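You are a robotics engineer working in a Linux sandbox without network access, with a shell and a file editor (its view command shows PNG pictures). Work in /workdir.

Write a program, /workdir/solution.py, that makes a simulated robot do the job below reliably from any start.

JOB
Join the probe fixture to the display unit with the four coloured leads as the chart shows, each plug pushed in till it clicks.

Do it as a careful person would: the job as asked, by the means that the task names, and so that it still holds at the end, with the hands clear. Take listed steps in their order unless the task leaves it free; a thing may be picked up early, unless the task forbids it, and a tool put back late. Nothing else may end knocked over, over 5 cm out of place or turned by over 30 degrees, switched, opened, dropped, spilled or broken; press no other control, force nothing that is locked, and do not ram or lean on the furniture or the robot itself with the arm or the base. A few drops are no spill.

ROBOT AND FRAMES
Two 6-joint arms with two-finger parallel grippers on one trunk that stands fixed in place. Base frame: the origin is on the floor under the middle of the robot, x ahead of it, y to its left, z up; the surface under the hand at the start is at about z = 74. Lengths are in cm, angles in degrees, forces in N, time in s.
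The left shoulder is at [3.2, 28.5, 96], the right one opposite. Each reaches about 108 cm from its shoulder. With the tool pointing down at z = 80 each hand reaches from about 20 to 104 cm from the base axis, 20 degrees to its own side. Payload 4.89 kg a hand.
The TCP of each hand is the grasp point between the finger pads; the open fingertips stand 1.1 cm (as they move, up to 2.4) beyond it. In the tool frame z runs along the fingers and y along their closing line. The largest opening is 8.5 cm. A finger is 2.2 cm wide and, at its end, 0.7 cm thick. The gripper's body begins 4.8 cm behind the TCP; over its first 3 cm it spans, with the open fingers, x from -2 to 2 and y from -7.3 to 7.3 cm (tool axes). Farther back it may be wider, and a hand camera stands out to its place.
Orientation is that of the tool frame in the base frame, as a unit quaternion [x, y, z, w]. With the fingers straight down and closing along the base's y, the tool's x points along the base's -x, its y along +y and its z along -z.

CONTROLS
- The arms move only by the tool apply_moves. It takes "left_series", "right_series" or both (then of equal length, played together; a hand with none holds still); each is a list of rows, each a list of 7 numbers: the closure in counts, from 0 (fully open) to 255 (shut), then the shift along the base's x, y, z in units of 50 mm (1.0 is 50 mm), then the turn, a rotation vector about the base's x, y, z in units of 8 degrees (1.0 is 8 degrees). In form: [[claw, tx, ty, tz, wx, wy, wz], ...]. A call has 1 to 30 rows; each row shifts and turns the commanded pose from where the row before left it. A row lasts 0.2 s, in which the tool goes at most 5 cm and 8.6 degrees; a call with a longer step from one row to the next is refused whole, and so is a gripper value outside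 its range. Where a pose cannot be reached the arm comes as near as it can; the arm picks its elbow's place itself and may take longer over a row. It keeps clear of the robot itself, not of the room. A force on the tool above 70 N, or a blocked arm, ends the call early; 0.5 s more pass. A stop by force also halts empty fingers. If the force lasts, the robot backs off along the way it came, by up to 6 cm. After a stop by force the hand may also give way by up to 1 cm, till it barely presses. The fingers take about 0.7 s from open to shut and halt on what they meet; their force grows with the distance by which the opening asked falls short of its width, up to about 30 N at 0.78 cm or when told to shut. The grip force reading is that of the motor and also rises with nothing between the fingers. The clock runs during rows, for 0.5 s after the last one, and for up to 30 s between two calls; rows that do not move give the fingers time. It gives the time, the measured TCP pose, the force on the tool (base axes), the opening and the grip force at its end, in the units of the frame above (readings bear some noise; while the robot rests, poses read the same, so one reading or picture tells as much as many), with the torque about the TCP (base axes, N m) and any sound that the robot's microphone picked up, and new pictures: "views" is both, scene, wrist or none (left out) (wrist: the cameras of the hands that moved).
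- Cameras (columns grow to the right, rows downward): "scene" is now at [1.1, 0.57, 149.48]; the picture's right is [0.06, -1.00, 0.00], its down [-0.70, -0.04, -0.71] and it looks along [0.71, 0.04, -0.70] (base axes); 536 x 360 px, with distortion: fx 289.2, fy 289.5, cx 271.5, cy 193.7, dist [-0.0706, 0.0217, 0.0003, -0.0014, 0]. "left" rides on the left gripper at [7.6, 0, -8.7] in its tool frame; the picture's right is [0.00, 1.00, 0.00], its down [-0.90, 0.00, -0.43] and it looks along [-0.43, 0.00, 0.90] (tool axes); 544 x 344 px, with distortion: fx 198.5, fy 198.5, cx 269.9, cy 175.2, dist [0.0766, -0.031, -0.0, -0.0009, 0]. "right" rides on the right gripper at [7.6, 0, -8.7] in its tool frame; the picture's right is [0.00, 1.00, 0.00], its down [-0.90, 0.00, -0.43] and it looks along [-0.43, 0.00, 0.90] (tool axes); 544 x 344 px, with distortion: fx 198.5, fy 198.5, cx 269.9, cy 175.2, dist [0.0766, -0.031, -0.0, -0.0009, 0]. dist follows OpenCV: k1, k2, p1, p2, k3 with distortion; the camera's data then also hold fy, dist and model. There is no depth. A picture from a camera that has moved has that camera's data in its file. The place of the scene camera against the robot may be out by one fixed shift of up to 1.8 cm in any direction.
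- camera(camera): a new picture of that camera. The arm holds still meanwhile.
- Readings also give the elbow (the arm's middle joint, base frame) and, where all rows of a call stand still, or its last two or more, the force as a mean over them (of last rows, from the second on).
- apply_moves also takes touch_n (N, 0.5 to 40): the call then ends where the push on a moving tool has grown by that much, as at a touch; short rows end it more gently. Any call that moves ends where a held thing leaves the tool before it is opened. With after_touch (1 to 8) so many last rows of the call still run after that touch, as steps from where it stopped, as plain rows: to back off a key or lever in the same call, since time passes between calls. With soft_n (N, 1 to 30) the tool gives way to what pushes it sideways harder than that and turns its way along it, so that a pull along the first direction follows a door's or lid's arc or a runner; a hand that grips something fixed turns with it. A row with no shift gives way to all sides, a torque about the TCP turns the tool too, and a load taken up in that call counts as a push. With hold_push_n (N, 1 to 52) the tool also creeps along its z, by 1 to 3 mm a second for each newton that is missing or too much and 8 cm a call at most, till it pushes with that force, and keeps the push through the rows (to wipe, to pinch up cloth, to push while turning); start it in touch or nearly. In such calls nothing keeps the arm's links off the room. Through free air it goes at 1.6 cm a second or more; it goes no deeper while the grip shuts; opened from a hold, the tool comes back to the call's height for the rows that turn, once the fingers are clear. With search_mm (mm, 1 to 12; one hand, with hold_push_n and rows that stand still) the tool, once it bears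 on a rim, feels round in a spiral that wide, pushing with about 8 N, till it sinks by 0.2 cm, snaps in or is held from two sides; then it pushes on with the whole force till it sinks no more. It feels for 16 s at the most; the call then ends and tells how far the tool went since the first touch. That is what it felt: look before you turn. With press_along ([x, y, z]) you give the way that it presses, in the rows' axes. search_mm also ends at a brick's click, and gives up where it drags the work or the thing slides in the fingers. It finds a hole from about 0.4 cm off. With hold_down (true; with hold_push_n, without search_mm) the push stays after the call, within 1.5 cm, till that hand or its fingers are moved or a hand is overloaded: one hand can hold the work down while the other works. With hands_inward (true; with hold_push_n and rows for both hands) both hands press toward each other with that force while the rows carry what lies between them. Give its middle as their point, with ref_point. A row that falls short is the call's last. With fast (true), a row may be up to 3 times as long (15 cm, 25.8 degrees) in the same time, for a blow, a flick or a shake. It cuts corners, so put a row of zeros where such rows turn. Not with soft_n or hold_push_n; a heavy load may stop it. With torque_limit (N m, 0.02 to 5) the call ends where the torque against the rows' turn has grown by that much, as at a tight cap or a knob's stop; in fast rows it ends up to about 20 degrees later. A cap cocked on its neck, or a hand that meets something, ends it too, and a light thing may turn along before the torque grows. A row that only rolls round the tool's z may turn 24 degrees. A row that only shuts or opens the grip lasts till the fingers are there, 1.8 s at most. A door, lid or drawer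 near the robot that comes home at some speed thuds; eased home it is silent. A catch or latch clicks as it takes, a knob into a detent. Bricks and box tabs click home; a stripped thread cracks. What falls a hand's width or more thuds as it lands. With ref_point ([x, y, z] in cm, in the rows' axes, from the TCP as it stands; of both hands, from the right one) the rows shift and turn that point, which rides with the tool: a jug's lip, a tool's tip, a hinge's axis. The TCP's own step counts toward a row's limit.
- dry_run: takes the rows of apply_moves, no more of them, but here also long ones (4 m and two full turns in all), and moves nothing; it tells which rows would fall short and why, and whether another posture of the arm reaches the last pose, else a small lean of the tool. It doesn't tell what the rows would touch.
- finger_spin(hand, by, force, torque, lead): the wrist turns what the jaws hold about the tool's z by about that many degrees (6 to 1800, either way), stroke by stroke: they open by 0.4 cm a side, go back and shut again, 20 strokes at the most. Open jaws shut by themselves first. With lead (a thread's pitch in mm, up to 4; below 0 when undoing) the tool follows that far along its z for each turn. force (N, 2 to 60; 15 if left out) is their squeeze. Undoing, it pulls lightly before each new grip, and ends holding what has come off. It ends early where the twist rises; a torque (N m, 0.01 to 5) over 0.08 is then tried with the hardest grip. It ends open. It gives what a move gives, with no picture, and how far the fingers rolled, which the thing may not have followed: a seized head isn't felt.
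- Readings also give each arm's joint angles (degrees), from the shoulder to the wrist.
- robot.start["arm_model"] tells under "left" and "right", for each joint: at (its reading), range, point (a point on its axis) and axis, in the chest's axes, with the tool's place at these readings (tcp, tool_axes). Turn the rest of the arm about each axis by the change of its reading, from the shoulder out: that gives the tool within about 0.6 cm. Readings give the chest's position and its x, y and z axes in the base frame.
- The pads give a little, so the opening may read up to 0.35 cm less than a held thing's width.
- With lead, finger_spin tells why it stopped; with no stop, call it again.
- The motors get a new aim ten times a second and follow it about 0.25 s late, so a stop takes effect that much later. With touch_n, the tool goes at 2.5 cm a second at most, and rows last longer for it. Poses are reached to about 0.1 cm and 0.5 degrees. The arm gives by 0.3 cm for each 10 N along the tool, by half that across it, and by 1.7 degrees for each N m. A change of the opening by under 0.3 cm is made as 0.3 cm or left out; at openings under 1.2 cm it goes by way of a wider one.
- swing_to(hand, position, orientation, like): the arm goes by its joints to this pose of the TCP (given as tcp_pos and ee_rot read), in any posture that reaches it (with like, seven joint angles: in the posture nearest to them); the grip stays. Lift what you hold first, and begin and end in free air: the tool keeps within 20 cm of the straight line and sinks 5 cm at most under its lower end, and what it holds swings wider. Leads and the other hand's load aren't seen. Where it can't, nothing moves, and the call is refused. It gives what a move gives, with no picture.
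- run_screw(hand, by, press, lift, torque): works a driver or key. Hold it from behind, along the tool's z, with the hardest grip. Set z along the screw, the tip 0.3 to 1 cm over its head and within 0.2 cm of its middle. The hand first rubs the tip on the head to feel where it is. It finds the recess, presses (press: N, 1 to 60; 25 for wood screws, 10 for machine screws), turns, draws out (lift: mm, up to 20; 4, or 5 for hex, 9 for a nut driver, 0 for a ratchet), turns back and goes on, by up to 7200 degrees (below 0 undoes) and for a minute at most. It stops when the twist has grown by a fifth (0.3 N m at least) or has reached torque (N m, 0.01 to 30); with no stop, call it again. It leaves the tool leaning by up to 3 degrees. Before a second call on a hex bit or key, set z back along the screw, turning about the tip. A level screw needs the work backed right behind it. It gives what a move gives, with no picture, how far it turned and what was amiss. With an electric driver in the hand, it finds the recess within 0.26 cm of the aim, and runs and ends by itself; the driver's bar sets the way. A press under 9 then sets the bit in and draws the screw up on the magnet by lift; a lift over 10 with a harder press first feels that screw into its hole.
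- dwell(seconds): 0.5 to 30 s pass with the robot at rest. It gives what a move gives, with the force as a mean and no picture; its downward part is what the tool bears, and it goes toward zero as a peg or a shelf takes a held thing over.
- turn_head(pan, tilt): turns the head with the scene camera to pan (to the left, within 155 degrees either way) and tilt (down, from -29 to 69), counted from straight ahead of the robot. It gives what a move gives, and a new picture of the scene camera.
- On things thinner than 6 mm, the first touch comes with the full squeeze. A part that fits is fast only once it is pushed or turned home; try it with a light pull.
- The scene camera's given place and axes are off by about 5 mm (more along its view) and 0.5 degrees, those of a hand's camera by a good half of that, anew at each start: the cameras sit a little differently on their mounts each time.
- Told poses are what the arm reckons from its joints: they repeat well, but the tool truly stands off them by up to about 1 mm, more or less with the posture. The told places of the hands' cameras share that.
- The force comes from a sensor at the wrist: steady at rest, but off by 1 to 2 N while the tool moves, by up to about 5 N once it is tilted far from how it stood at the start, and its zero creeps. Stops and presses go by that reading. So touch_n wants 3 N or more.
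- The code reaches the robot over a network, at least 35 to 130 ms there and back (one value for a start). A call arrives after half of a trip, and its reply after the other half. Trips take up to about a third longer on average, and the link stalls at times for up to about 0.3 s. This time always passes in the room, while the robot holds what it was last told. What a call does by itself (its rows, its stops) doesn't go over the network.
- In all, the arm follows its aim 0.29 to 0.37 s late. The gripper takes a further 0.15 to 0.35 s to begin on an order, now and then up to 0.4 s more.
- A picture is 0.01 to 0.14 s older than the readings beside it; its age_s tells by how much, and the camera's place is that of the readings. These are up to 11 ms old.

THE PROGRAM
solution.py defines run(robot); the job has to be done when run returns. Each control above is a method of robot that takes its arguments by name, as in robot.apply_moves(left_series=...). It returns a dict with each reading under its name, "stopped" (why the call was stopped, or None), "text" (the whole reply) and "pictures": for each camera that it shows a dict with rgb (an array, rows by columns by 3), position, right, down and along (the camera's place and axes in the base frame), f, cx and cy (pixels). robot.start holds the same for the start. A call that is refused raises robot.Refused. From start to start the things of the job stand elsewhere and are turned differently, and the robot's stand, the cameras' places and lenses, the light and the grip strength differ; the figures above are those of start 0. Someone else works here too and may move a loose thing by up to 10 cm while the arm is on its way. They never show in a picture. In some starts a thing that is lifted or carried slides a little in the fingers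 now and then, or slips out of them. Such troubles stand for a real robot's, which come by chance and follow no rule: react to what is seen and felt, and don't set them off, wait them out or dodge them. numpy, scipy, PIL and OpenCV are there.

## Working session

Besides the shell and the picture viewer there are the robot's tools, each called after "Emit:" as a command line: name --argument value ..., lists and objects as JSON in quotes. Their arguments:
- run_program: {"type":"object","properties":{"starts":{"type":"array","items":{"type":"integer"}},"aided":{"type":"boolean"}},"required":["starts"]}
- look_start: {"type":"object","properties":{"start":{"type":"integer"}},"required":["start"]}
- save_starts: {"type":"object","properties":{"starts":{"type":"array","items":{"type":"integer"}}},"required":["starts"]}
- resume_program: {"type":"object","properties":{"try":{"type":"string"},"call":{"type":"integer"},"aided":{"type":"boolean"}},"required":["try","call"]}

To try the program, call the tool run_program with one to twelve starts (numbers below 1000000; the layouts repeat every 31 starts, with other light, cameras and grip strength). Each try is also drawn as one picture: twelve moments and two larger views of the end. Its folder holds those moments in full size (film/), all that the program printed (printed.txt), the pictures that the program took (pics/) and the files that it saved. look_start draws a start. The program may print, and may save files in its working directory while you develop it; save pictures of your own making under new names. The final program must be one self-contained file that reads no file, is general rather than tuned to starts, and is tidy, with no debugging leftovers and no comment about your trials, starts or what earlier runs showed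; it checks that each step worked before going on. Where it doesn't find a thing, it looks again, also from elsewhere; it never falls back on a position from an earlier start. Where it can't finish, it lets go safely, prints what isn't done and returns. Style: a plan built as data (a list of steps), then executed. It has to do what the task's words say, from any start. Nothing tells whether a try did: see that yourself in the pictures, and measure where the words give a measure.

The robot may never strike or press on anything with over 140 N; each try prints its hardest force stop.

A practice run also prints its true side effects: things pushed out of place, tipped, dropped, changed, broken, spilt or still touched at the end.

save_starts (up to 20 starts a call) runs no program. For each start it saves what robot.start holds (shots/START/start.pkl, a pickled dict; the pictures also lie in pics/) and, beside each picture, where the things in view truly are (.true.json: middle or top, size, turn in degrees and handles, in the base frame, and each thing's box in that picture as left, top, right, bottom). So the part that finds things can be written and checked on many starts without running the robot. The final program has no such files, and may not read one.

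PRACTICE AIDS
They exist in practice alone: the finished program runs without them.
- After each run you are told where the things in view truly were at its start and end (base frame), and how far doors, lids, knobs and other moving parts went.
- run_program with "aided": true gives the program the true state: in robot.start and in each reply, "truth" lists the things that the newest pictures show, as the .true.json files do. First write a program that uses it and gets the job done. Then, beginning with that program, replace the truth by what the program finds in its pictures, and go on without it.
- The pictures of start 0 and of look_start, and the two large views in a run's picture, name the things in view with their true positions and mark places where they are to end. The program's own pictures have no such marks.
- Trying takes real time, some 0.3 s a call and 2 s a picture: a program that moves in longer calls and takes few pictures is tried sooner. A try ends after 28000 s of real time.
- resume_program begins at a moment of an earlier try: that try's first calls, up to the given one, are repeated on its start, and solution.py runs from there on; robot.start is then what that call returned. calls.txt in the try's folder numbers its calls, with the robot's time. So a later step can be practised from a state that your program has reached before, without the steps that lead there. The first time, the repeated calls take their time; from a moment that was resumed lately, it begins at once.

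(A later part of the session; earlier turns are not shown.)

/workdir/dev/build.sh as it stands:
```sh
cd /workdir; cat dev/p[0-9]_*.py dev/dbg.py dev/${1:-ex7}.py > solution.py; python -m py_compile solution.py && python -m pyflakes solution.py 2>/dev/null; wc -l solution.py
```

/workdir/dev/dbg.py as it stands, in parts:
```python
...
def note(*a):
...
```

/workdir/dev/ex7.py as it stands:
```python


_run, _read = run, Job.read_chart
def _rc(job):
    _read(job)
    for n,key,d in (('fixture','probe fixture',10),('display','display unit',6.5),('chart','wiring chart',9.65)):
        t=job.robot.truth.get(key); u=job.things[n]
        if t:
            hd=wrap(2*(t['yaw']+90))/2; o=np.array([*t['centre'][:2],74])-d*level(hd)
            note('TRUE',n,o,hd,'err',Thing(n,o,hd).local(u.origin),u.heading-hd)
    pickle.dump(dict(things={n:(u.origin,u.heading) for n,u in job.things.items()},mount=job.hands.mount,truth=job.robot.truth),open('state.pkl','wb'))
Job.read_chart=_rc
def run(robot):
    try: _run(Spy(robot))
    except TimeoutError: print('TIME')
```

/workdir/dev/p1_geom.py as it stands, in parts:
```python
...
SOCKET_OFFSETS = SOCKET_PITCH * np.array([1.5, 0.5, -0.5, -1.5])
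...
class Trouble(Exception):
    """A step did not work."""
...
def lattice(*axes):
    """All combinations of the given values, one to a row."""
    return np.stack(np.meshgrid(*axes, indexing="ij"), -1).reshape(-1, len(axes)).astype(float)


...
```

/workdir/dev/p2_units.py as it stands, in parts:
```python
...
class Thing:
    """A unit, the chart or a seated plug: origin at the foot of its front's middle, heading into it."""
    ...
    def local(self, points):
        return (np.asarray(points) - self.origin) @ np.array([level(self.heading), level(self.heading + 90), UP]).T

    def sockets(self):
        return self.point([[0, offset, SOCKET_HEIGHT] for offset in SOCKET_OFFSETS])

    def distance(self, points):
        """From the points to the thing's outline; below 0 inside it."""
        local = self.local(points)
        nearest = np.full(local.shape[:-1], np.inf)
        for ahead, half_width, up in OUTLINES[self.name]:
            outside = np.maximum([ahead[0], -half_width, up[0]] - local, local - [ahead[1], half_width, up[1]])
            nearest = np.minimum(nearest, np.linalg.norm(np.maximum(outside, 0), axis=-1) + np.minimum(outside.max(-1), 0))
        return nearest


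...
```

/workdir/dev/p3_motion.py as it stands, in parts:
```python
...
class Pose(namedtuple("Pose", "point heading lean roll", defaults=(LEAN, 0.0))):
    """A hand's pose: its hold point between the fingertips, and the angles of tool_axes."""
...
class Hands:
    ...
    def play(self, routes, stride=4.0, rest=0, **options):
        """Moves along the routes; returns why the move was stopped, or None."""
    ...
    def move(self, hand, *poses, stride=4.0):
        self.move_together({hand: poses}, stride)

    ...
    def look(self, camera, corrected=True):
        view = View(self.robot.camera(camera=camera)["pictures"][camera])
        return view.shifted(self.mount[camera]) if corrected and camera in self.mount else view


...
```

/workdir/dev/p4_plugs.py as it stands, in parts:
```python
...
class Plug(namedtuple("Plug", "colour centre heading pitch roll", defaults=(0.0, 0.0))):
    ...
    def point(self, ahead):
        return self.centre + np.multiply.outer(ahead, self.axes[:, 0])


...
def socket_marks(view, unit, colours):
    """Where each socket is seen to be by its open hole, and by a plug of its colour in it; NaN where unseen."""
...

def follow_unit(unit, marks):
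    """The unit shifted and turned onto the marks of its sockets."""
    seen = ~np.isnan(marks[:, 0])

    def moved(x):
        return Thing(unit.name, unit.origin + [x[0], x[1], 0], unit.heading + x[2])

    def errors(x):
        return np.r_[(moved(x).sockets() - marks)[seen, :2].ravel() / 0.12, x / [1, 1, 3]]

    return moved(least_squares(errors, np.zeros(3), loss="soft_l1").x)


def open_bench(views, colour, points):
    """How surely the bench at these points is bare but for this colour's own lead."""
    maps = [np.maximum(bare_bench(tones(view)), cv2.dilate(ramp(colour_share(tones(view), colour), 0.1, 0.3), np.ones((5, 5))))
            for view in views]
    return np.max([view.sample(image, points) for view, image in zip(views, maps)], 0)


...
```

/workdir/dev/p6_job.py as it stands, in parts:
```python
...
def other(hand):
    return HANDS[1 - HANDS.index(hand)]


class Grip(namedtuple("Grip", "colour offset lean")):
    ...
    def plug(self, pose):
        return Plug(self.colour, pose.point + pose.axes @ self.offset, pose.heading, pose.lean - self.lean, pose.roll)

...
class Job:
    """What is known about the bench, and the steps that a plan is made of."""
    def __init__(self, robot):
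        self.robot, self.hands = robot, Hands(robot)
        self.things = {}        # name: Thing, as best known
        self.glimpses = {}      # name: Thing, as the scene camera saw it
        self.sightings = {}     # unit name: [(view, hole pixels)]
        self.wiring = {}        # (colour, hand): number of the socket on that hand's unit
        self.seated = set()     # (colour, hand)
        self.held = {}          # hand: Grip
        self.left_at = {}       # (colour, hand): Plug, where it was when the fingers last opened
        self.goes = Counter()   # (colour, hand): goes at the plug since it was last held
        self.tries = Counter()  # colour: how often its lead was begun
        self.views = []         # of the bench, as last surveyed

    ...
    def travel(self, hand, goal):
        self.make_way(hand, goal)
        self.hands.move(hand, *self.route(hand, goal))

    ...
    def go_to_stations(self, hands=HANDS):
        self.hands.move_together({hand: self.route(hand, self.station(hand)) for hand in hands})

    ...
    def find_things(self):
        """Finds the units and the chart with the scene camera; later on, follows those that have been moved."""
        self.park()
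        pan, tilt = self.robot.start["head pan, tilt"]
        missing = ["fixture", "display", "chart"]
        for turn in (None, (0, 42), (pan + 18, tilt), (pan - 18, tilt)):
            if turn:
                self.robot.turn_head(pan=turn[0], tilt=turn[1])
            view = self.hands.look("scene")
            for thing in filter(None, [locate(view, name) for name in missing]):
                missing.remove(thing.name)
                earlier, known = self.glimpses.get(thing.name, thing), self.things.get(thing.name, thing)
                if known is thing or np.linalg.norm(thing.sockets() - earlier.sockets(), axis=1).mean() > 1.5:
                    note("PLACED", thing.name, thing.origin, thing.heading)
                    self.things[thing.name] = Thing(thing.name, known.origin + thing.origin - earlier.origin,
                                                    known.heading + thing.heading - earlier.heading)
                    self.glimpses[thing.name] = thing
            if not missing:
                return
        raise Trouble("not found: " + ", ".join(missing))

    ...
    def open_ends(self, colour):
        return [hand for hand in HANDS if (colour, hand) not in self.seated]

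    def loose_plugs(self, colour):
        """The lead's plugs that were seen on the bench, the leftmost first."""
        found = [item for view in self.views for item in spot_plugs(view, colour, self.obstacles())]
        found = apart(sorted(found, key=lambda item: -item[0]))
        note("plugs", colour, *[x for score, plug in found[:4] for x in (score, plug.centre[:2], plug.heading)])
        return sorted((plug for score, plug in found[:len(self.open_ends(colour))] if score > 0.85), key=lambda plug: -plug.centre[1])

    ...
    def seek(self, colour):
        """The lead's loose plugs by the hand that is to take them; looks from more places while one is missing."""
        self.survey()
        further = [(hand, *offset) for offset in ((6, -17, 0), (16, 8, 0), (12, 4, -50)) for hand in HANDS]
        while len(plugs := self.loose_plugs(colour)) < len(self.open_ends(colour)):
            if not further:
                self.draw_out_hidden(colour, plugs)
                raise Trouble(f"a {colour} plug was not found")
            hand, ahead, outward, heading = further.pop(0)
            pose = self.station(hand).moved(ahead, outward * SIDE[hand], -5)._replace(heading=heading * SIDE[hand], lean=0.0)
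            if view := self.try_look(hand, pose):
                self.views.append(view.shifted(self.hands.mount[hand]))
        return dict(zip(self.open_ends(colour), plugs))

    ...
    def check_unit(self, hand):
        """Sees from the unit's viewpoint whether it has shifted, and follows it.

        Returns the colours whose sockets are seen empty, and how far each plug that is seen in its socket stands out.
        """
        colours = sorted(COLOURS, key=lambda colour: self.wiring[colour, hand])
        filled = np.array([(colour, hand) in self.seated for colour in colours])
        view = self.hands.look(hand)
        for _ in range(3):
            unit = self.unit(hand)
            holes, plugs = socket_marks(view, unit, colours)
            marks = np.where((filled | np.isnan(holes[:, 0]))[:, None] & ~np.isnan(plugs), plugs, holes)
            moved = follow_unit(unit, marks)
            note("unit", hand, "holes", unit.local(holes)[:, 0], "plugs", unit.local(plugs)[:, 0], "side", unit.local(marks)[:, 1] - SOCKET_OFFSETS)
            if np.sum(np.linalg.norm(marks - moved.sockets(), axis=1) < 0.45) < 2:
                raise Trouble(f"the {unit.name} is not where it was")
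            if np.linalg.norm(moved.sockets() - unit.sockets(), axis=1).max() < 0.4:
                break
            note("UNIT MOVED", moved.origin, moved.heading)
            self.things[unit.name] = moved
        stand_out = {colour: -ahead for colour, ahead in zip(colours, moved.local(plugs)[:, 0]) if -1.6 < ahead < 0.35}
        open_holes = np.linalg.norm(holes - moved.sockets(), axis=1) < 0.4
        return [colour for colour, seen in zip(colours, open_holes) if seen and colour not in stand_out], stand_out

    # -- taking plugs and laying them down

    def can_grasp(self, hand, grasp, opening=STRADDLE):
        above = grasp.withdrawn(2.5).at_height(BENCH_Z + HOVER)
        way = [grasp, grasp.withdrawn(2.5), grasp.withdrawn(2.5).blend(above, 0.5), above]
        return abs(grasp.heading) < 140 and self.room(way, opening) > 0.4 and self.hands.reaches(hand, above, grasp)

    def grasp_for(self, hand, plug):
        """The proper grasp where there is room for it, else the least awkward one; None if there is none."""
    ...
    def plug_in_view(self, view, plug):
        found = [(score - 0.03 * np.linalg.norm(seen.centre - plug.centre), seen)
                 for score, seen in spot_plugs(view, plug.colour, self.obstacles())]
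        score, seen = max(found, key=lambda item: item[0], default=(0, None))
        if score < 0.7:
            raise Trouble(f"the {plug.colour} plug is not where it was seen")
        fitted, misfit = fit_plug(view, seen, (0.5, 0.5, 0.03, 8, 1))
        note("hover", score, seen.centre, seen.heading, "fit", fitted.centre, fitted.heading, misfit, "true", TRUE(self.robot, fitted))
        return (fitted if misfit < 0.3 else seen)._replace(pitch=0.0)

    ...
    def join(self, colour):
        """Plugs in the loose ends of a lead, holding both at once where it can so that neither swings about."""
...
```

```bash
cd /workdir && python - <<'EOF'
import re,glob,numpy as np
sc=[];loc={}
for f in sorted(glob.glob('runs/01[2-9]*/log.txt')):
    last={}; L=open(f).read().split('\n'); col=None
    for l in L:
        m=re.search(r'plugs (red|yellow|blue|green) (.*)',l)
        if m and 'unit' not in l:
            it=re.findall(r'(\d\.\d\d) \[(.*?)\]',m[2]); last[m[1]]=[np.array(x[1].split(),float) for x in it if float(x[0])>.85]; col=m[1]
            if float(l.split()[0])<50: sc.append([float(x[0]) for x in it]+[0,0,0])
        m=re.search(r'hover (?:left |right )?\S+ \[(.*?)\]',l)
        if m and last.get(col):
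            p=np.array(m[1].split(),float)[:2]; d=min(np.linalg.norm(p-q) for q in last[col])
            if d>1.5: print(f.split('/')[1],l[:12],col,round(d,1))
        m=re.search(r'locate (\w+) \[.*?\] (\S+)',l)
        if m: loc.setdefault(m[1],[]).append(float(m[2]))
    print(f.split('/')[1],'looks ok',sum(' look ' in l and 'True' in l for l in L),'bad',sum(' look ' in l and 'False' in l for l in L),[l.split('labels')[1][:40] for l in L if 'labels' in l][:2])
print('second best min',sorted(s[1] for s in sc)[:5],'third max',sorted(s[2] for s in sc)[-5:])
print({k:sorted(v)[:3] for k,v in loc.items()})
EOF
sed -n 75,173p dev/p2_units.py; cat dev/p5_chart.py
```

```text
012_start0 looks ok 12 bad 1 [' (0, 1, 2, 3) [0.5  0.88 0.73 0.73] 1.10', ' (1, 0, 3, 2) [0.95 0.97 0.97 0.95] 0.63']
012_start1 looks ok 12 bad 5 [' (0, 1, 2, 3) [0.48 0.93 0.71 0.  ] 0.31', ' (0, 1, 2, 3) [0.71 0.94 0.82 0.68] 1.18']
013_start13 looks ok 12 bad 4 [' (0, 1, 2, 3) [0.53 0.81 0.75 0.83] 0.98', ' (1, 0, 3, 2) [0.91 0.96 0.95 0.95] 0.44']
013_start32 looks ok 12 bad 2 [' (0, 1, 2, 3) [0.83 0.93 0.92 0.82] 1.31', ' (1, 0, 3, 2) [0.92 0.93 0.96 0.97] 0.41']
014_start63 looks ok 12 bad 3 [' (0, 1, 2, 3) [0.32 0.79 0.54 0.41] 0.57', ' (0, 1, 2, 3) [0.6  0.81 0.68 0.47] 0.98']
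014_start9 looks ok 12 bad 1 [' (0, 1, 2, 3) [0.7  0.9  0.84 0.85] 1.25', ' (1, 0, 3, 2) [0.93 0.97 0.96 0.95] 0.63']
015_start11 looks ok 12 bad 1 [' (0, 1, 2, 3) [0.6  0.89 0.79 0.86] 1.05', ' (1, 0, 3, 2) [0.97 0.97 0.99 0.97] 0.49']
015_start2 looks ok 12 bad 2 [' (0, 1, 2, 3) [0.5  0.94 0.85 0.87] 1.10', ' (1, 0, 3, 2) [0.87 0.93 0.93 0.96] 0.56']
015_start4 looks ok 12 bad 1 [' (0, 1, 2, 3) [0.61 0.82 0.79 0.82] 1.14', ' (1, 0, 3, 2) [0.96 0.97 0.93 0.98] 0.43']
015_start5 looks ok 12 bad 2 [' (0, 1, 2, 3) [0.62 0.8  0.65 0.57] 0.95', ' (1, 0, 3, 2) [0.97 0.98 0.94 0.97] 0.45']
016_start10 looks ok 12 bad 1 [' (0, 1, 2, 3) [0.71 0.91 0.87 0.83] 1.15', ' (1, 0, 3, 2) [0.92 0.95 0.98 0.94] 0.69']
016_start15 looks ok 12 bad 1 [' (0, 1, 2, 3) [0.48 0.63 0.67 0.73] 0.73', ' (1, 0, 3, 2) [0.93 0.98 0.93 0.97] 0.40']
016_start5 looks ok 12 bad 2 [' (0, 1, 2, 3) [0.6  0.82 0.64 0.58] 1.01', ' (1, 0, 3, 2) [0.88 0.98 0.96 0.98] 0.51']
016_start6 looks ok 12 bad 2 [' (0, 1, 2, 3) [0.84 0.95 0.9  0.86] 1.30', ' (1, 0, 3, 2) [0.9  0.96 0.96 0.94] 0.62']
016_start7 looks ok 12 bad 1 [' (0, 1, 2, 3) [0.43 0.84 0.71 0.76] 0.78', ' (0, 1, 2, 3) [0.72 0.97 0.85 0.83] 1.25']
016_start8 looks ok 12 bad 1 [' (0, 1, 2, 3) [0.66 0.83 0.88 0.86] 1.03', ' (1, 0, 3, 2) [0.88 0.97 0.96 0.93] 0.39']
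second best min [1.21, 1.23, 1.26, 1.33, 1.35] third max [0.89, 0.9, 0.9, 0.98, 0.99]
{'fixture': [0.66, 0.66, 0.66], 'display': [0.88, 0.89, 0.89], 'chart': [0.61, 0.61, 0.61]}
            outside = np.maximum([ahead[0], -half_width, up[0]] - local, local - [ahead[1], half_width, up[1]])
            nearest = np.minimum(nearest, np.linalg.norm(np.maximum(outside, 0), axis=-1) + np.minimum(outside.max(-1), 0))
        return nearest


def on_chart(left, up):
    """Points of the leaning chart's face, as (ahead, left, up) from its foot."""
    grid = lattice(left, up)
    tilt = np.radians(CHART_TILT)
    return np.c_[grid[:, 1] * np.sin(tilt), grid[:, 0], grid[:, 1] * np.cos(tilt)]


def locate(view, name, near=None):
    """A thing's rough place: where its pattern of marked and unmarked spots best fits the picture."""
    tone = tones(view, 0.8)
    dark, blue = ramp(-tone[..., 1], 0.35, 0.8), ramp(tone[..., 2] - tone[..., 0], 0.2, 0.4)
    across = np.linspace(-8, 8, 7)
    if name == "fixture":
        mark, inside = dark * blue, np.r_[lattice([0], across, [0.8, 2.2]), lattice([1, 3.5], across, [PANEL_HEIGHT])]
        borders = [lattice([-1.3], across, [0]), lattice([0], [-11.3, 11.3], [1, 3, 5]),
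                   lattice([7], across, [PANEL_HEIGHT])]
    elif name == "display":
        mark, inside = dark * (1 - blue ** 2), lattice([4], np.linspace(-7.7, 7.7, 5), [9.7, 13.0, 16.6])
        borders = [lattice([2], across, [PANEL_HEIGHT]), lattice([5.5], across, [18.5]),
                   lattice([4], [-10, 10], [10, 13, 16]), lattice([0], across, [1.5])]
    else:
        mark = np.minimum(1.3 * sum(colour_share(tone, colour) for colour in COLOURS), 1)
        inside = on_chart([-8.4, -7.5, -6.5, 0, 6.5, 7.5, 8.4], CHART_ROWS)
        borders = [on_chart([-7.5, 7.5], np.r_[CHART_ROWS - 1.7, CHART_ROWS + 1.7]), on_chart([-10, 10], CHART_ROWS)]
    if near:
        poses = [*near.origin[:2], near.heading] + lattice(np.arange(-5, 5.1), np.arange(-5, 5.1), np.arange(-15, 16, 5))
    else:
        poses = lattice(np.arange(58, 112, 1.2), np.arange(-65, 65, 1.2), np.arange(-48, 49, 12))
    for spread in (1.5, 0.4, 0.0):
        origins = np.c_[poses[:, :2], np.full(len(poses), BENCH_Z)]
        score = view.sample(mark, place(inside, origins, poses[:, 2])).mean(1)
        for border in borders:
            score -= view.sample(mark, place(border, origins, poses[:, 2]), 1.0).mean(1) * 1.5 / len(borders)
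        best = poses[np.argmax(score)]
        steps = np.linspace(-spread, spread, 9)
        poses = best + lattice(steps, steps, 8 * steps)
    note("locate", name, best, score.max())
    return Thing(name, [best[0], best[1], BENCH_Z], best[2]) if score.max() > 0.4 else None


def panel_grid(thing, left, up):
    """Base-frame points of a unit's front, laid out like a picture of it."""
    return thing.point(lattice([0], left, up)).reshape(len(left), len(up), 3).transpose(1, 0, 2)


def holes_in(view, unit, left, right, reach):
    """Round dark spots on the row of sockets between two offsets, as (contrast, place on the unit's front)."""
    step = 0.08
    grid = panel_grid(unit, np.arange(left + reach + 1, right - reach - 1, -step),
                      SOCKET_HEIGHT + np.arange(reach + 1, -reach - 1, -step))
    grey = view.sample(view.rgb.mean(-1), grid)
    light = np.log(smooth(grey, 0.1 / step) + 10)
    turns = np.radians(np.arange(0, 360, 30))
    ring = np.min([np.roll(light, np.round(0.68 / step * np.array([np.sin(a), np.cos(a)])).astype(int), (0, 1))
                   for a in turns], 0)
    depth = smooth(ring - light, 0.08 / step)
    peaks = np.argwhere((depth == cv2.dilate(depth, np.ones((11, 11)))) & (depth > 0.08))
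    cells = np.indices(grey.shape).transpose(1, 2, 0)
    holes = []
    for peak in peaks[np.argsort(-depth[tuple(peaks.T)])[:14]]:
        centre = peak
        for _ in range(4):
            radius = np.linalg.norm(cells - centre, axis=-1) * step
            rim = np.median(grey[(radius > 0.6) & (radius < 0.72)])
            core = np.median(grey[radius < 0.25])
            weight = (ramp((rim - grey) / max(rim - core, 1.0), 0.3, 0.7) + 1e-9) * (radius < 0.65)
            centre = np.tensordot(weight, cells, 2) / weight.sum()
        holes.append((depth[tuple(peak)], np.tensordot(weight, grid, 2) / weight.sum()))
    return holes


def find_sockets(view, unit, reach):
    """Pixels of the unit's four socket holes, sought within `reach` of their places, or None."""
    holes = sorted(holes_in(view, unit, SOCKET_OFFSETS[0], SOCKET_OFFSETS[-1], reach), key=lambda hole: -unit.local(hole[1])[1])
    rows = []
    for four in itertools.combinations(holes, 4):
        contrasts, places = zip(*four)
        gaps = np.diff(unit.local(places)[:, 1:], axis=0)
        uneven = np.abs(gaps[0] - 2 * gaps[1] + gaps[2]).max()
        if uneven < 0.4 and np.abs(gaps + [SOCKET_PITCH, 0]).max() < 1.1 and np.ptp(gaps, axis=0).max() < 0.9:
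            rows.append((min(contrasts), places))
    return view.project(max(rows, key=lambda row: row[0])[1]) if rows else None


def fit_unit(unit, sightings):
    """The unit's place and the camera's error on its mount, from (view, hole pixels) pairs."""
    def errors(x):
        sockets = Thing(unit.name, x[:3], x[3]).sockets()
        seen = [(view.shifted(x[4:]).project(sockets) - holes).ravel() / 0.3 for view, holes in sightings]
        return np.r_[np.concatenate(seen), (x[2] - BENCH_Z) / 0.06, x[4:7] / 0.3, x[7:] / 0.35]

    fit = least_squares(errors, np.r_[unit.origin, unit.heading, np.zeros(6)], loss="soft_l1", f_scale=2.0)
    misfit = 0.3 * np.abs(fit.fun[:8 * len(sightings)]).reshape(-1, 8).max(1)
    return Thing(unit.name, fit.x[:3], fit.x[3]), fit.x[4:], misfit


# ---------------------------------------------------------------- reading the chart

def lettering(grey, light_on_dark):
    """A label's lettering, cut to its extent and brought to a fixed size, or None if there is none."""
    grey = smooth(grey if light_on_dark else -grey, 1.0)
    ground = np.median(np.r_[grey[0], grey[-1], grey[:, 0], grey[:, -1]])
    contrast = np.percentile(grey, 99) - ground
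    if contrast < 12:
        return None
    ink = ramp(grey - ground, 0.1 * contrast, contrast)
    count, parts, stats, _ = cv2.connectedComponentsWithStats((ink > 0.4).astype(np.uint8))
    letters = [k for k in range(1, count) if 0.3 < stats[k, cv2.CC_STAT_HEIGHT] / len(grey) < 0.98
               and stats[k, cv2.CC_STAT_AREA] > 0.15 * stats[1:, cv2.CC_STAT_AREA].max()]
    if not letters:
        return None
    x, y, width, height = cv2.boundingRect(np.isin(parts, letters).astype(np.uint8))
    shape = smooth(cv2.resize(ink[y:y + height, x:x + width], (48, 24), interpolation=cv2.INTER_AREA), 1.2)
    shape -= shape.mean()
    return shape / np.linalg.norm(shape)


def socket_labels(view, unit):
    """The lettering over each of a unit's sockets, from left to right."""
    half = 2.2 if unit.name == "fixture" else 1.2
    grids = [panel_grid(unit, offset + np.arange(half, -half, -0.04), SOCKET_HEIGHT + np.arange(2.75, 0.98, -0.04))
             for offset in SOCKET_OFFSETS]
    return [lettering(view.sample(view.rgb.mean(-1), grid), unit.name == "fixture") for grid in grids]


def chart_rows(view, chart):
    """For each lead colour, the lettering at the left and at the right end of its line on the chart."""
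    tone, step, rows = tones(view), 0.08, {}
    left, up = np.arange(12, -12, -step), np.arange(23, 0, -step)
    face = chart.point(on_chart(left, up)).reshape(len(left), len(up), 3)
    for colour in COLOURS:
        line = view.sample(colour_share(tone, colour), face) > 0.4
        count, parts, stats, _ = cv2.connectedComponentsWithStats(line.astype(np.uint8))
        if count < 2:
            return None
        cells = np.argwhere(parts == 1 + np.argmax(stats[1:, cv2.CC_STAT_AREA]))
        first, last = cells[:, 0].min(), cells[:, 0].max()
        if (last - first) * step < 15:
            return None
        ends = [(left[first], up[int(np.median(cells[cells[:, 0] < first + 30, 1]))], 9.4, 0.5),
                (left[last], up[int(np.median(cells[cells[:, 0] > last - 30, 1]))], -2.5, -7.5)]
        rows[colour] = []
        for edge, middle, start, stop in ends:
            across, down = edge + np.arange(start, stop, -step), middle + np.arange(1.6, -1.6, -step)
            box = chart.point(on_chart(across, down)).reshape(len(across), len(down), 3).transpose(1, 0, 2)
            rows[colour].append(lettering(view.sample(view.rgb.mean(-1), box), False))
    return rows


def match_labels(wanted, labels):
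    """For each wanted lettering the number of the label that looks like it, or None if that is unclear."""
    if any(shape is None for shape in [*wanted, *labels]):
        return None
    likeness = np.array([[np.sum(a * b) for b in labels] for a in wanted])
    orders = sorted(itertools.permutations(range(len(labels))), key=lambda order: -likeness[range(len(order)), order].sum())
    best, second = (likeness[range(len(order)), order] for order in orders[:2])
    note("labels", orders[0], best, best.sum() - second.sum())
    return orders[0] if best.min() > 0.45 and best.sum() - second.sum() > 0.1 else None
```

```bash
cd /workdir && python - <<'EOF'
import re,glob,numpy as np,collections
cnt=collections.Counter(); D=collections.defaultdict(list)
for f in sorted(glob.glob('runs/01[2-9]*/log.txt')):
    first={}
    for l in open(f):
        m=re.search(r'unit (\w+) holes \[(.*?)\] plugs \[(.*?)\] side \[(.*?)\]',l)
        if m:
            h,p,s=[np.array(m[k].split(),float) for k in (2,3,4)]
            ok=((np.abs(h)<.45)|(np.abs(p)<.45))&(np.abs(s)<.45); cnt[m[1],''.join('x' if o else '.' for o in ok)]+=1
        m=re.search(r'locate (\w+) \[(.*?)\]',l)
        if m and (float(l.split()[0])>60 or m[1] not in first):
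            x=np.array(m[2].split(),float)
            if m[1] in first: D[m[1]].append(x-first[m[1]])
            else: first[m[1]]=x
print(cnt)
for k,v in D.items(): print(k,len(v),np.abs(v).max(0))
EOF
```

```text
Counter({('left', 'xxxx'): 98, ('right', 'xxxx'): 91})
fixture 11 [0.78 0.47 3.8 ]
display 11 [0.68 1.23 4.6 ]
chart 11 [0.1 0.1 0. ]
```

```bash
cd /workdir/dev && python - <<'EOF'
p=open('p4_plugs.py').read()
a=p.index('def follow_unit'); b=p.index('def open_bench')
p=p[:a]+'''def fit_to_marks(unit, marks):
    """The unit shifted and turned onto the marks of its sockets."""
    seen = ~np.isnan(marks[:, 0])

    def moved(x):
        return Thing(unit.name, unit.origin + [x[0], x[1], 0], unit.heading + x[2])

    def errors(x):
        return np.r_[(moved(x).sockets() - marks)[seen, :2].ravel() / 0.12, x / [1, 1, 3]]

    return moved(least_squares(errors, np.zeros(3), loss="soft_l1").x)


def follow_unit(view, unit, colours, filled):
    """Seeks a unit near its known place by its sockets, of which some should be filled.

    Returns how many sockets were recognised, the unit, and the marks of the holes and of the plugs.
    """
    results = []
    for shift in sorted(lattice([-1.6, 0, 1.6], [-1.6, 0, 1.6], [0]), key=np.linalg.norm):
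        found = Thing(unit.name, unit.point(shift), unit.heading)
        for _ in range(3):
            holes, plugs = socket_marks(view, found, colours)
            marks = np.where((filled | np.isnan(holes[:, 0]))[:, None] & ~np.isnan(plugs), plugs, holes)
            guess, found = found, fit_to_marks(found, marks)
            if found.offset_from(guess) < 0.3:
                break
        count = (np.linalg.norm(np.array([holes, plugs]) - found.sockets(), axis=2) < 0.45).any(0).sum()
        note("unit", unit.name, "holes", found.local(holes)[:, 0], "plugs", found.local(plugs)[:, 0], "side", found.local(marks)[:, 1] - SOCKET_OFFSETS, count, found.offset_from(unit))
        results.append((count, found, holes, plugs))
        if count == len(colours):
            break
    return max(results, key=lambda result: result[0])


'''+p[b:]
open('p4_plugs.py','w').write(p)

p=open('p2_units.py').read()
p=p.replace('''    def distance(self, points):''','''    def offset_from(self, other):
        """How far its front stands from that of another sighting of it."""
        return np.linalg.norm(self.sockets() - other.sockets(), axis=1).mean()

    def distance(self, points):''')
open('p2_units.py','w').write(p)

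p=open('p6_job.py').read()
a=p.index('''        view = self.hands.look(hand)
        for _ in range(3):
            unit = self.unit(hand)'''); b=p.index('    # -- taking plugs and laying them down')
p=p[:a]+'''        count, unit, holes, plugs = follow_unit(self.hands.look(hand), self.unit(hand), colours, filled)
        if count < (2 if hand in self.doubted else len(colours)):
            self.doubted.add(hand)
            raise Trouble(f"the {unit.name} is not where it was")
        if unit.offset_from(self.unit(hand)) > 0.3:
            note("UNIT MOVED", unit.origin, unit.heading)
            self.things[unit.name] = unit
        stand_out = {colour: -ahead for colour, ahead in zip(colours, unit.local(plugs)[:, 0]) if -1.6 < ahead < 0.35}
        open_holes = np.linalg.norm(holes - unit.sockets(), axis=1) < 0.4
        return [colour for colour, seen in zip(colours, open_holes) if seen and colour not in stand_out], stand_out

'''+p[b:]
p=p.replace("np.linalg.norm(thing.sockets() - earlier.sockets(), axis=1).mean() > 1.5","thing.offset_from(earlier) > 2.3")
p=p.replace('''        self.wiring = {} ''','''        self.doubted = set()    # hands whose unit has had to be sought again
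        self.wiring = {} ''')
p=p.replace('''    def loose_plugs(self, colour):''','''    def loose_plugs(self, colour, least_score=1.05):''')
p=p.replace('''        return sorted((plug for score, plug in found[:len(self.open_ends(colour))] if score > 0.85), key=lambda plug: -plug.centre[1])''',
'''        plugs = [plug for score, plug in found[:len(self.open_ends(colour))] if score > least_score]
        return sorted(plugs, key=lambda plug: -plug.centre[1])''')
p=p.replace("while len(plugs := self.loose_plugs(colour)) < len(self.open_ends(colour)):","while len(plugs := self.loose_plugs(colour, 1.05 if further else 0.85)) < len(self.open_ends(colour)):")
p=p.replace("        if score < 0.7:","        if score < 0.8:")
open('p6_job.py','w').write(p)
EOF
cp ex7.py ex8.py; cat >> ex8.py <<'EOF'
_join=Job.join
def join(job,colour):
    _join(job,colour)
    if len(job.seated)==2 and not hasattr(job,'shoved'):
        job.shoved=1; u=job.unit('right'); far=4.5 if u.origin[0]>80 else 2.2
        p=Pose(u.point([-3,-4.6,3.0]),u.heading,30.0)
        job.hands.closure['right']=255; job.travel('right',p.moved(-2,0,8)); job.hands.move('right',p)
        job.hands.play({'right':[p.moved(1.8+far)]},stride=0.4); job.hands.move('right',p,p.moved(-2,0,8)); job.go_to_stations()
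        note('SHOVED')
Job.join=join
EOF
sh build.sh ex8
```

```text
1527 solution.py
```

Emit:
run_program --starts '[38,46]' --aided true

```text
start 38: the program ran to its end; ended at 450 s after 270 calls; force stops 1, the hardest at 70 N; side effects: none; picture: runs/017_start38/film.png
truly, at the start (base frame, cm): red lead middle [69.2, -12.3, 74.3]; red plug middle [69.8, 17.2, 74.7], turned -1.0 degrees; red plug middle [68.7, -41.9, 74.7], turned -1.0 degrees; yellow lead middle [63.6, 7.1, 74.3]; yellow plug middle [63.4, 36.7, 74.7], turned -180.0 degrees; yellow plug middle [64.2, -22.4, 74.7], turned -1.0 degrees; blue lead middle [78.0, -2.1, 74.3]; blue plug middle [82.9, 27.0, 74.7], turned 171.0 degrees; blue plug middle [73.7, -31.3, 74.7], turned -9.0 degrees; green lead middle [64.7, -2.4, 74.6]; green plug middle [66.3, 27.0, 74.7], turned -172.0 degrees; green plug middle [61.0, -31.8, 74.7], turned -6.0 degrees
truly, at the end (base frame, cm): red lead middle [70.3, 0.0, 75.6]; red plug middle [81.4, 17.9, 78.0], turned -69.0 degrees; red plug middle [86.1, -10.5, 78.0], turned 165.0 degrees; yellow lead middle [70.4, -1.4, 75.8]; yellow plug middle [81.8, 13.4, 78.0], turned -69.0 degrees; yellow plug middle [85.9, -5.9, 78.0], turned 137.0 degrees; blue lead middle [70.9, -4.3, 75.5]; blue plug middle [82.2, 8.8, 78.0], turned 94.0 degrees; blue plug middle [86.5, -19.7, 78.0], turned 93.0 degrees; green lead middle [70.0, -7.1, 76.1]; green plug middle [82.6, 4.2, 78.0], turned 95.0 degrees; green plug middle [86.3, -15.1, 78.0], turned 92.0 degrees
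All four leads are plugged in as the chart shows.

start 46: the program ran to its end; ended at 494 s after 288 calls; force stops 1, the hardest at 70 N; side effects: none; picture: runs/017_start46/film.png
truly, at the start (base frame, cm): red lead middle [67.4, -5.3, 74.3]; red plug middle [71.8, 24.0, 74.7], turned -8.0 degrees; red plug middle [62.9, -34.5, 74.7], turned -8.0 degrees; yellow lead middle [56.2, -10.6, 74.6]; yellow plug middle [56.6, 18.8, 74.7], turned -170.0 degrees; yellow plug middle [55.9, -39.9, 74.7], turned 7.0 degrees; blue lead middle [73.4, 9.5, 74.3]; blue plug middle [75.5, 39.0, 74.7], turned 176.0 degrees; blue plug middle [71.9, -20.0, 74.7], turned -3.0 degrees; green lead middle [54.5, 3.3, 74.5]; green plug middle [51.2, 32.6, 74.7], turned -176.0 degrees; green plug middle [58.4, -25.9, 74.7], turned -3.0 degrees
truly, at the end (base frame, cm): red lead middle [60.9, 1.0, 75.6]; red plug middle [74.4, 15.2, 78.0], turned -84.0 degrees; red plug middle [76.2, -10.4, 78.0], turned -90.0 degrees; yellow lead middle [60.3, 0.3, 76.4]; yellow plug middle [74.8, 10.6, 78.0], turned 96.0 degrees; yellow plug middle [76.0, -5.8, 78.0], turned 92.0 degrees; blue lead middle [61.7, -6.7, 75.6]; blue plug middle [75.2, 6.0, 78.0], turned 93.0 degrees; blue plug middle [76.5, -19.6, 78.0], turned 95.0 degrees; green lead middle [61.6, -10.6, 75.9]; green plug middle [75.6, 1.5, 78.0], turned 94.0 degrees; green plug middle [76.4, -15.0, 78.0], turned 94.0 degrees; display unit middle [84.2, -12.4, 83.2], turned -88.0 degrees
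All four leads are plugged in as the chart shows.
```

```bash
cd /workdir; for r in 017_start38 017_start46; do echo == $r; grep -n "stopped\|SHOVED\|MOVED\|TROUBLE\|unit display" runs/$r/log.txt | sed 's/  */ /g' | cut -c1-170; done
```

```text
== 017_start38
65: 97.9 #80 unit display holes [ 0. -0. -0. 0.] plugs [nan nan nan nan] side [ 0.01 0.01 -0. -0.01] 4 0.03
78:137.2 #98 | stopped in row 11 (right hand): the force on the tool passed its limit at 70 N (the readings are from after the stop); the commanded pose is now the measur
79:141.1 #100 SHOVED
104:200.7 #134 unit display holes [0.04 nan 0.01 0.01] plugs [ nan -0.07 nan nan] side [-0.01 0.02 -0. -0.01] 4 0.58
105:200.7 #134 UNIT MOVED [ 87.5 -12.83 73.98] 2.15
148:316.1 #199 unit display holes [ nan nan 0.02 -0.01] plugs [ 0.01 -0.03 nan nan] side [-0.08 0.02 0.02 0.03] 4 0.03
188:408.0 #248 unit display holes [ nan nan 0.08 nan] plugs [-0.02 -0.01 nan -0.04] side [-0.12 -0.01 -0.01 0.22] 4 0.04
211:446.1 #268 unit display holes [nan nan nan nan] plugs [-0. -0. 0.02 -0.01] side [-0.17 -0.05 0.05 0.18] 4 0.04
== 017_start46
69:129.4 #96 unit display holes [ 0. -0. 0. 0.] plugs [nan nan nan nan] side [ 0.01 -0.01 -0.01 0.01] 4 0.03
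83:168.6 #114 | stopped in row 10 (right hand): the force on the tool passed its limit at 70 N (the readings are from after the stop); the commanded pose is now the measu
84:172.6 #116 SHOVED
108:230.7 #150 unit display holes [-0.04 0.02 0.09 nan] plugs [ nan nan nan -0.06] side [-0.03 -0.04 -0.04 0.2 ] 4 0.69
109:230.7 #150 UNIT MOVED [ 77.7 -12.62 74.06] 1.26
153:348.3 #216 unit display holes [ nan 0.06 0.08 nan] plugs [-0.07 0.99 nan -0.07] side [-0.12 -0.01 -0.02 0.24] 4 0.05
192:447.7 #265 unit display holes [nan nan 0.1 nan] plugs [-0.04 0.01 nan -0.05] side [-0.15 -0. -0.01 0.22] 4 0.06
215:490.1 #286 unit display holes [nan nan nan nan] plugs [-0.02 0.01 0.04 -0.02] side [-0.17 -0.04 0.04 0.18] 4 0.06
```

```bash
cd /workdir && ls -la . dev && cat dev/build.sh && wc -l dev/p[0-9]_*.py
```

```text
.:
total 116
drwxr-xr-x  9 agent agent  4096 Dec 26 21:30 .
drwxr-xr-x 22 root  root   4096 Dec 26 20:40 ..
drwxr-xr-x  2 agent agent  4096 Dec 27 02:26 __pycache__
drwxr-xr-x  2 agent agent  4096 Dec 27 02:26 dev
drwxr-xr-x  2 agent agent  4096 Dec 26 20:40 pics
drwxr-xr-x 36 agent agent  4096 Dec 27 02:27 runs
drwxr-xr-x 18 agent agent  4096 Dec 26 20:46 shots
-rw-r--r--  1 agent agent 78329 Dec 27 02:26 solution.py
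drwxr-xr-x  3 agent agent  4096 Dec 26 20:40 start0
drwxr-xr-x  2 agent agent  4096 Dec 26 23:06 v

dev:
total 220
drwxr-xr-x 2 agent agent  4096 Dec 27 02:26 .
drwxr-xr-x 9 agent agent  4096 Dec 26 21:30 ..
-rw-r--r-- 1 agent agent  2958 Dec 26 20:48 base.py
-rw-r--r-- 1 agent agent   174 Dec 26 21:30 build.sh
-rw-r--r-- 1 agent agent  1940 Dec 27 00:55 dbg.py
-rw-r--r-- 1 agent agent  1000 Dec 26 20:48 ex1.py
-rw-r--r-- 1 agent agent  1072 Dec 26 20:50 ex2.py
-rw-r--r-- 1 agent agent  1910 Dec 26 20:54 ex3.py
-rw-r--r-- 1 agent agent   519 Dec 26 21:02 ex4.py
-rw-r--r-- 1 agent agent  2185 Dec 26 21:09 ex5.py
-rw-r--r-- 1 agent agent   762 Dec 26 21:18 ex6.py
-rw-r--r-- 1 agent agent   664 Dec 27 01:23 ex7.py
-rw-r--r-- 1 agent agent  1181 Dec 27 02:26 ex8.py
-rw-r--r-- 1 agent agent  3389 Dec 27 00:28 layouts.pkl
-rw-r--r-- 1 agent agent   283 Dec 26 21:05 lib.py
-rw-r--r-- 1 agent agent   614 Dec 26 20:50 mont.py
-rw-r--r-- 1 agent agent  5235 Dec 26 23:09 p1_geom.py
-rw-r--r-- 1 agent agent  8921 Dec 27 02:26 p2_units.py
-rw-r--r-- 1 agent agent  8217 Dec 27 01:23 p3_motion.py
-rw-r--r-- 1 agent agent 13757 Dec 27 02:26 p4_plugs.py
-rw-r--r-- 1 agent agent  3493 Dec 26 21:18 p5_chart.py
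-rw-r--r-- 1 agent agent 33707 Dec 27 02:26 p6_job.py
-rw-r--r-- 1 agent agent  1878 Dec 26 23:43 p7_plan.py
-rw-r--r-- 1 agent agent   467 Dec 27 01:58 pic.py
-rw-r--r-- 1 agent agent   252 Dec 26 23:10 show.sh
-rw-r--r-- 1 agent agent   480 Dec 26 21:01 t1.py
-rw-r--r-- 1 agent agent   704 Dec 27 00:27 t10.py
-rw-r--r-- 1 agent agent  1100 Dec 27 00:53 t11.py
-rw-r--r-- 1 agent agent  1149 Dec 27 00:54 t12.py
-rw-r--r-- 1 agent agent  1076 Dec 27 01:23 t13.py
-rw-r--r-- 1 agent agent   546 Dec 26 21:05 t2.py
-rw-r--r-- 1 agent agent  1982 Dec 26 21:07 t3.py
-rw-r--r-- 1 agent agent   775 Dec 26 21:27 t4.py
-rw-r--r-- 1 agent agent   921 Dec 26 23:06 t5.py
-rw-r--r-- 1 agent agent  1149 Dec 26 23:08 t6.py
-rw-r--r-- 1 agent agent   207 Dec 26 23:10 t7.py
-rw-r--r-- 1 agent agent   608 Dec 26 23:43 t8.py
-rw-r--r-- 1 agent agent  1359 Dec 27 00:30 t9.py
-rw-r--r-- 1 agent agent  1167 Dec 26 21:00 tools.py
cd /workdir; cat dev/p[0-9]_*.py dev/dbg.py dev/${1:-ex7}.py > solution.py; python -m py_compile solution.py && python -m pyflakes solution.py 2>/dev/null; wc -l solution.py
  128 dev/p1_geom.py
  177 dev/p2_units.py
  171 dev/p3_motion.py
  260 dev/p4_plugs.py
   64 dev/p5_chart.py
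  610 dev/p6_job.py
   50 dev/p7_plan.py
 1460 total
```

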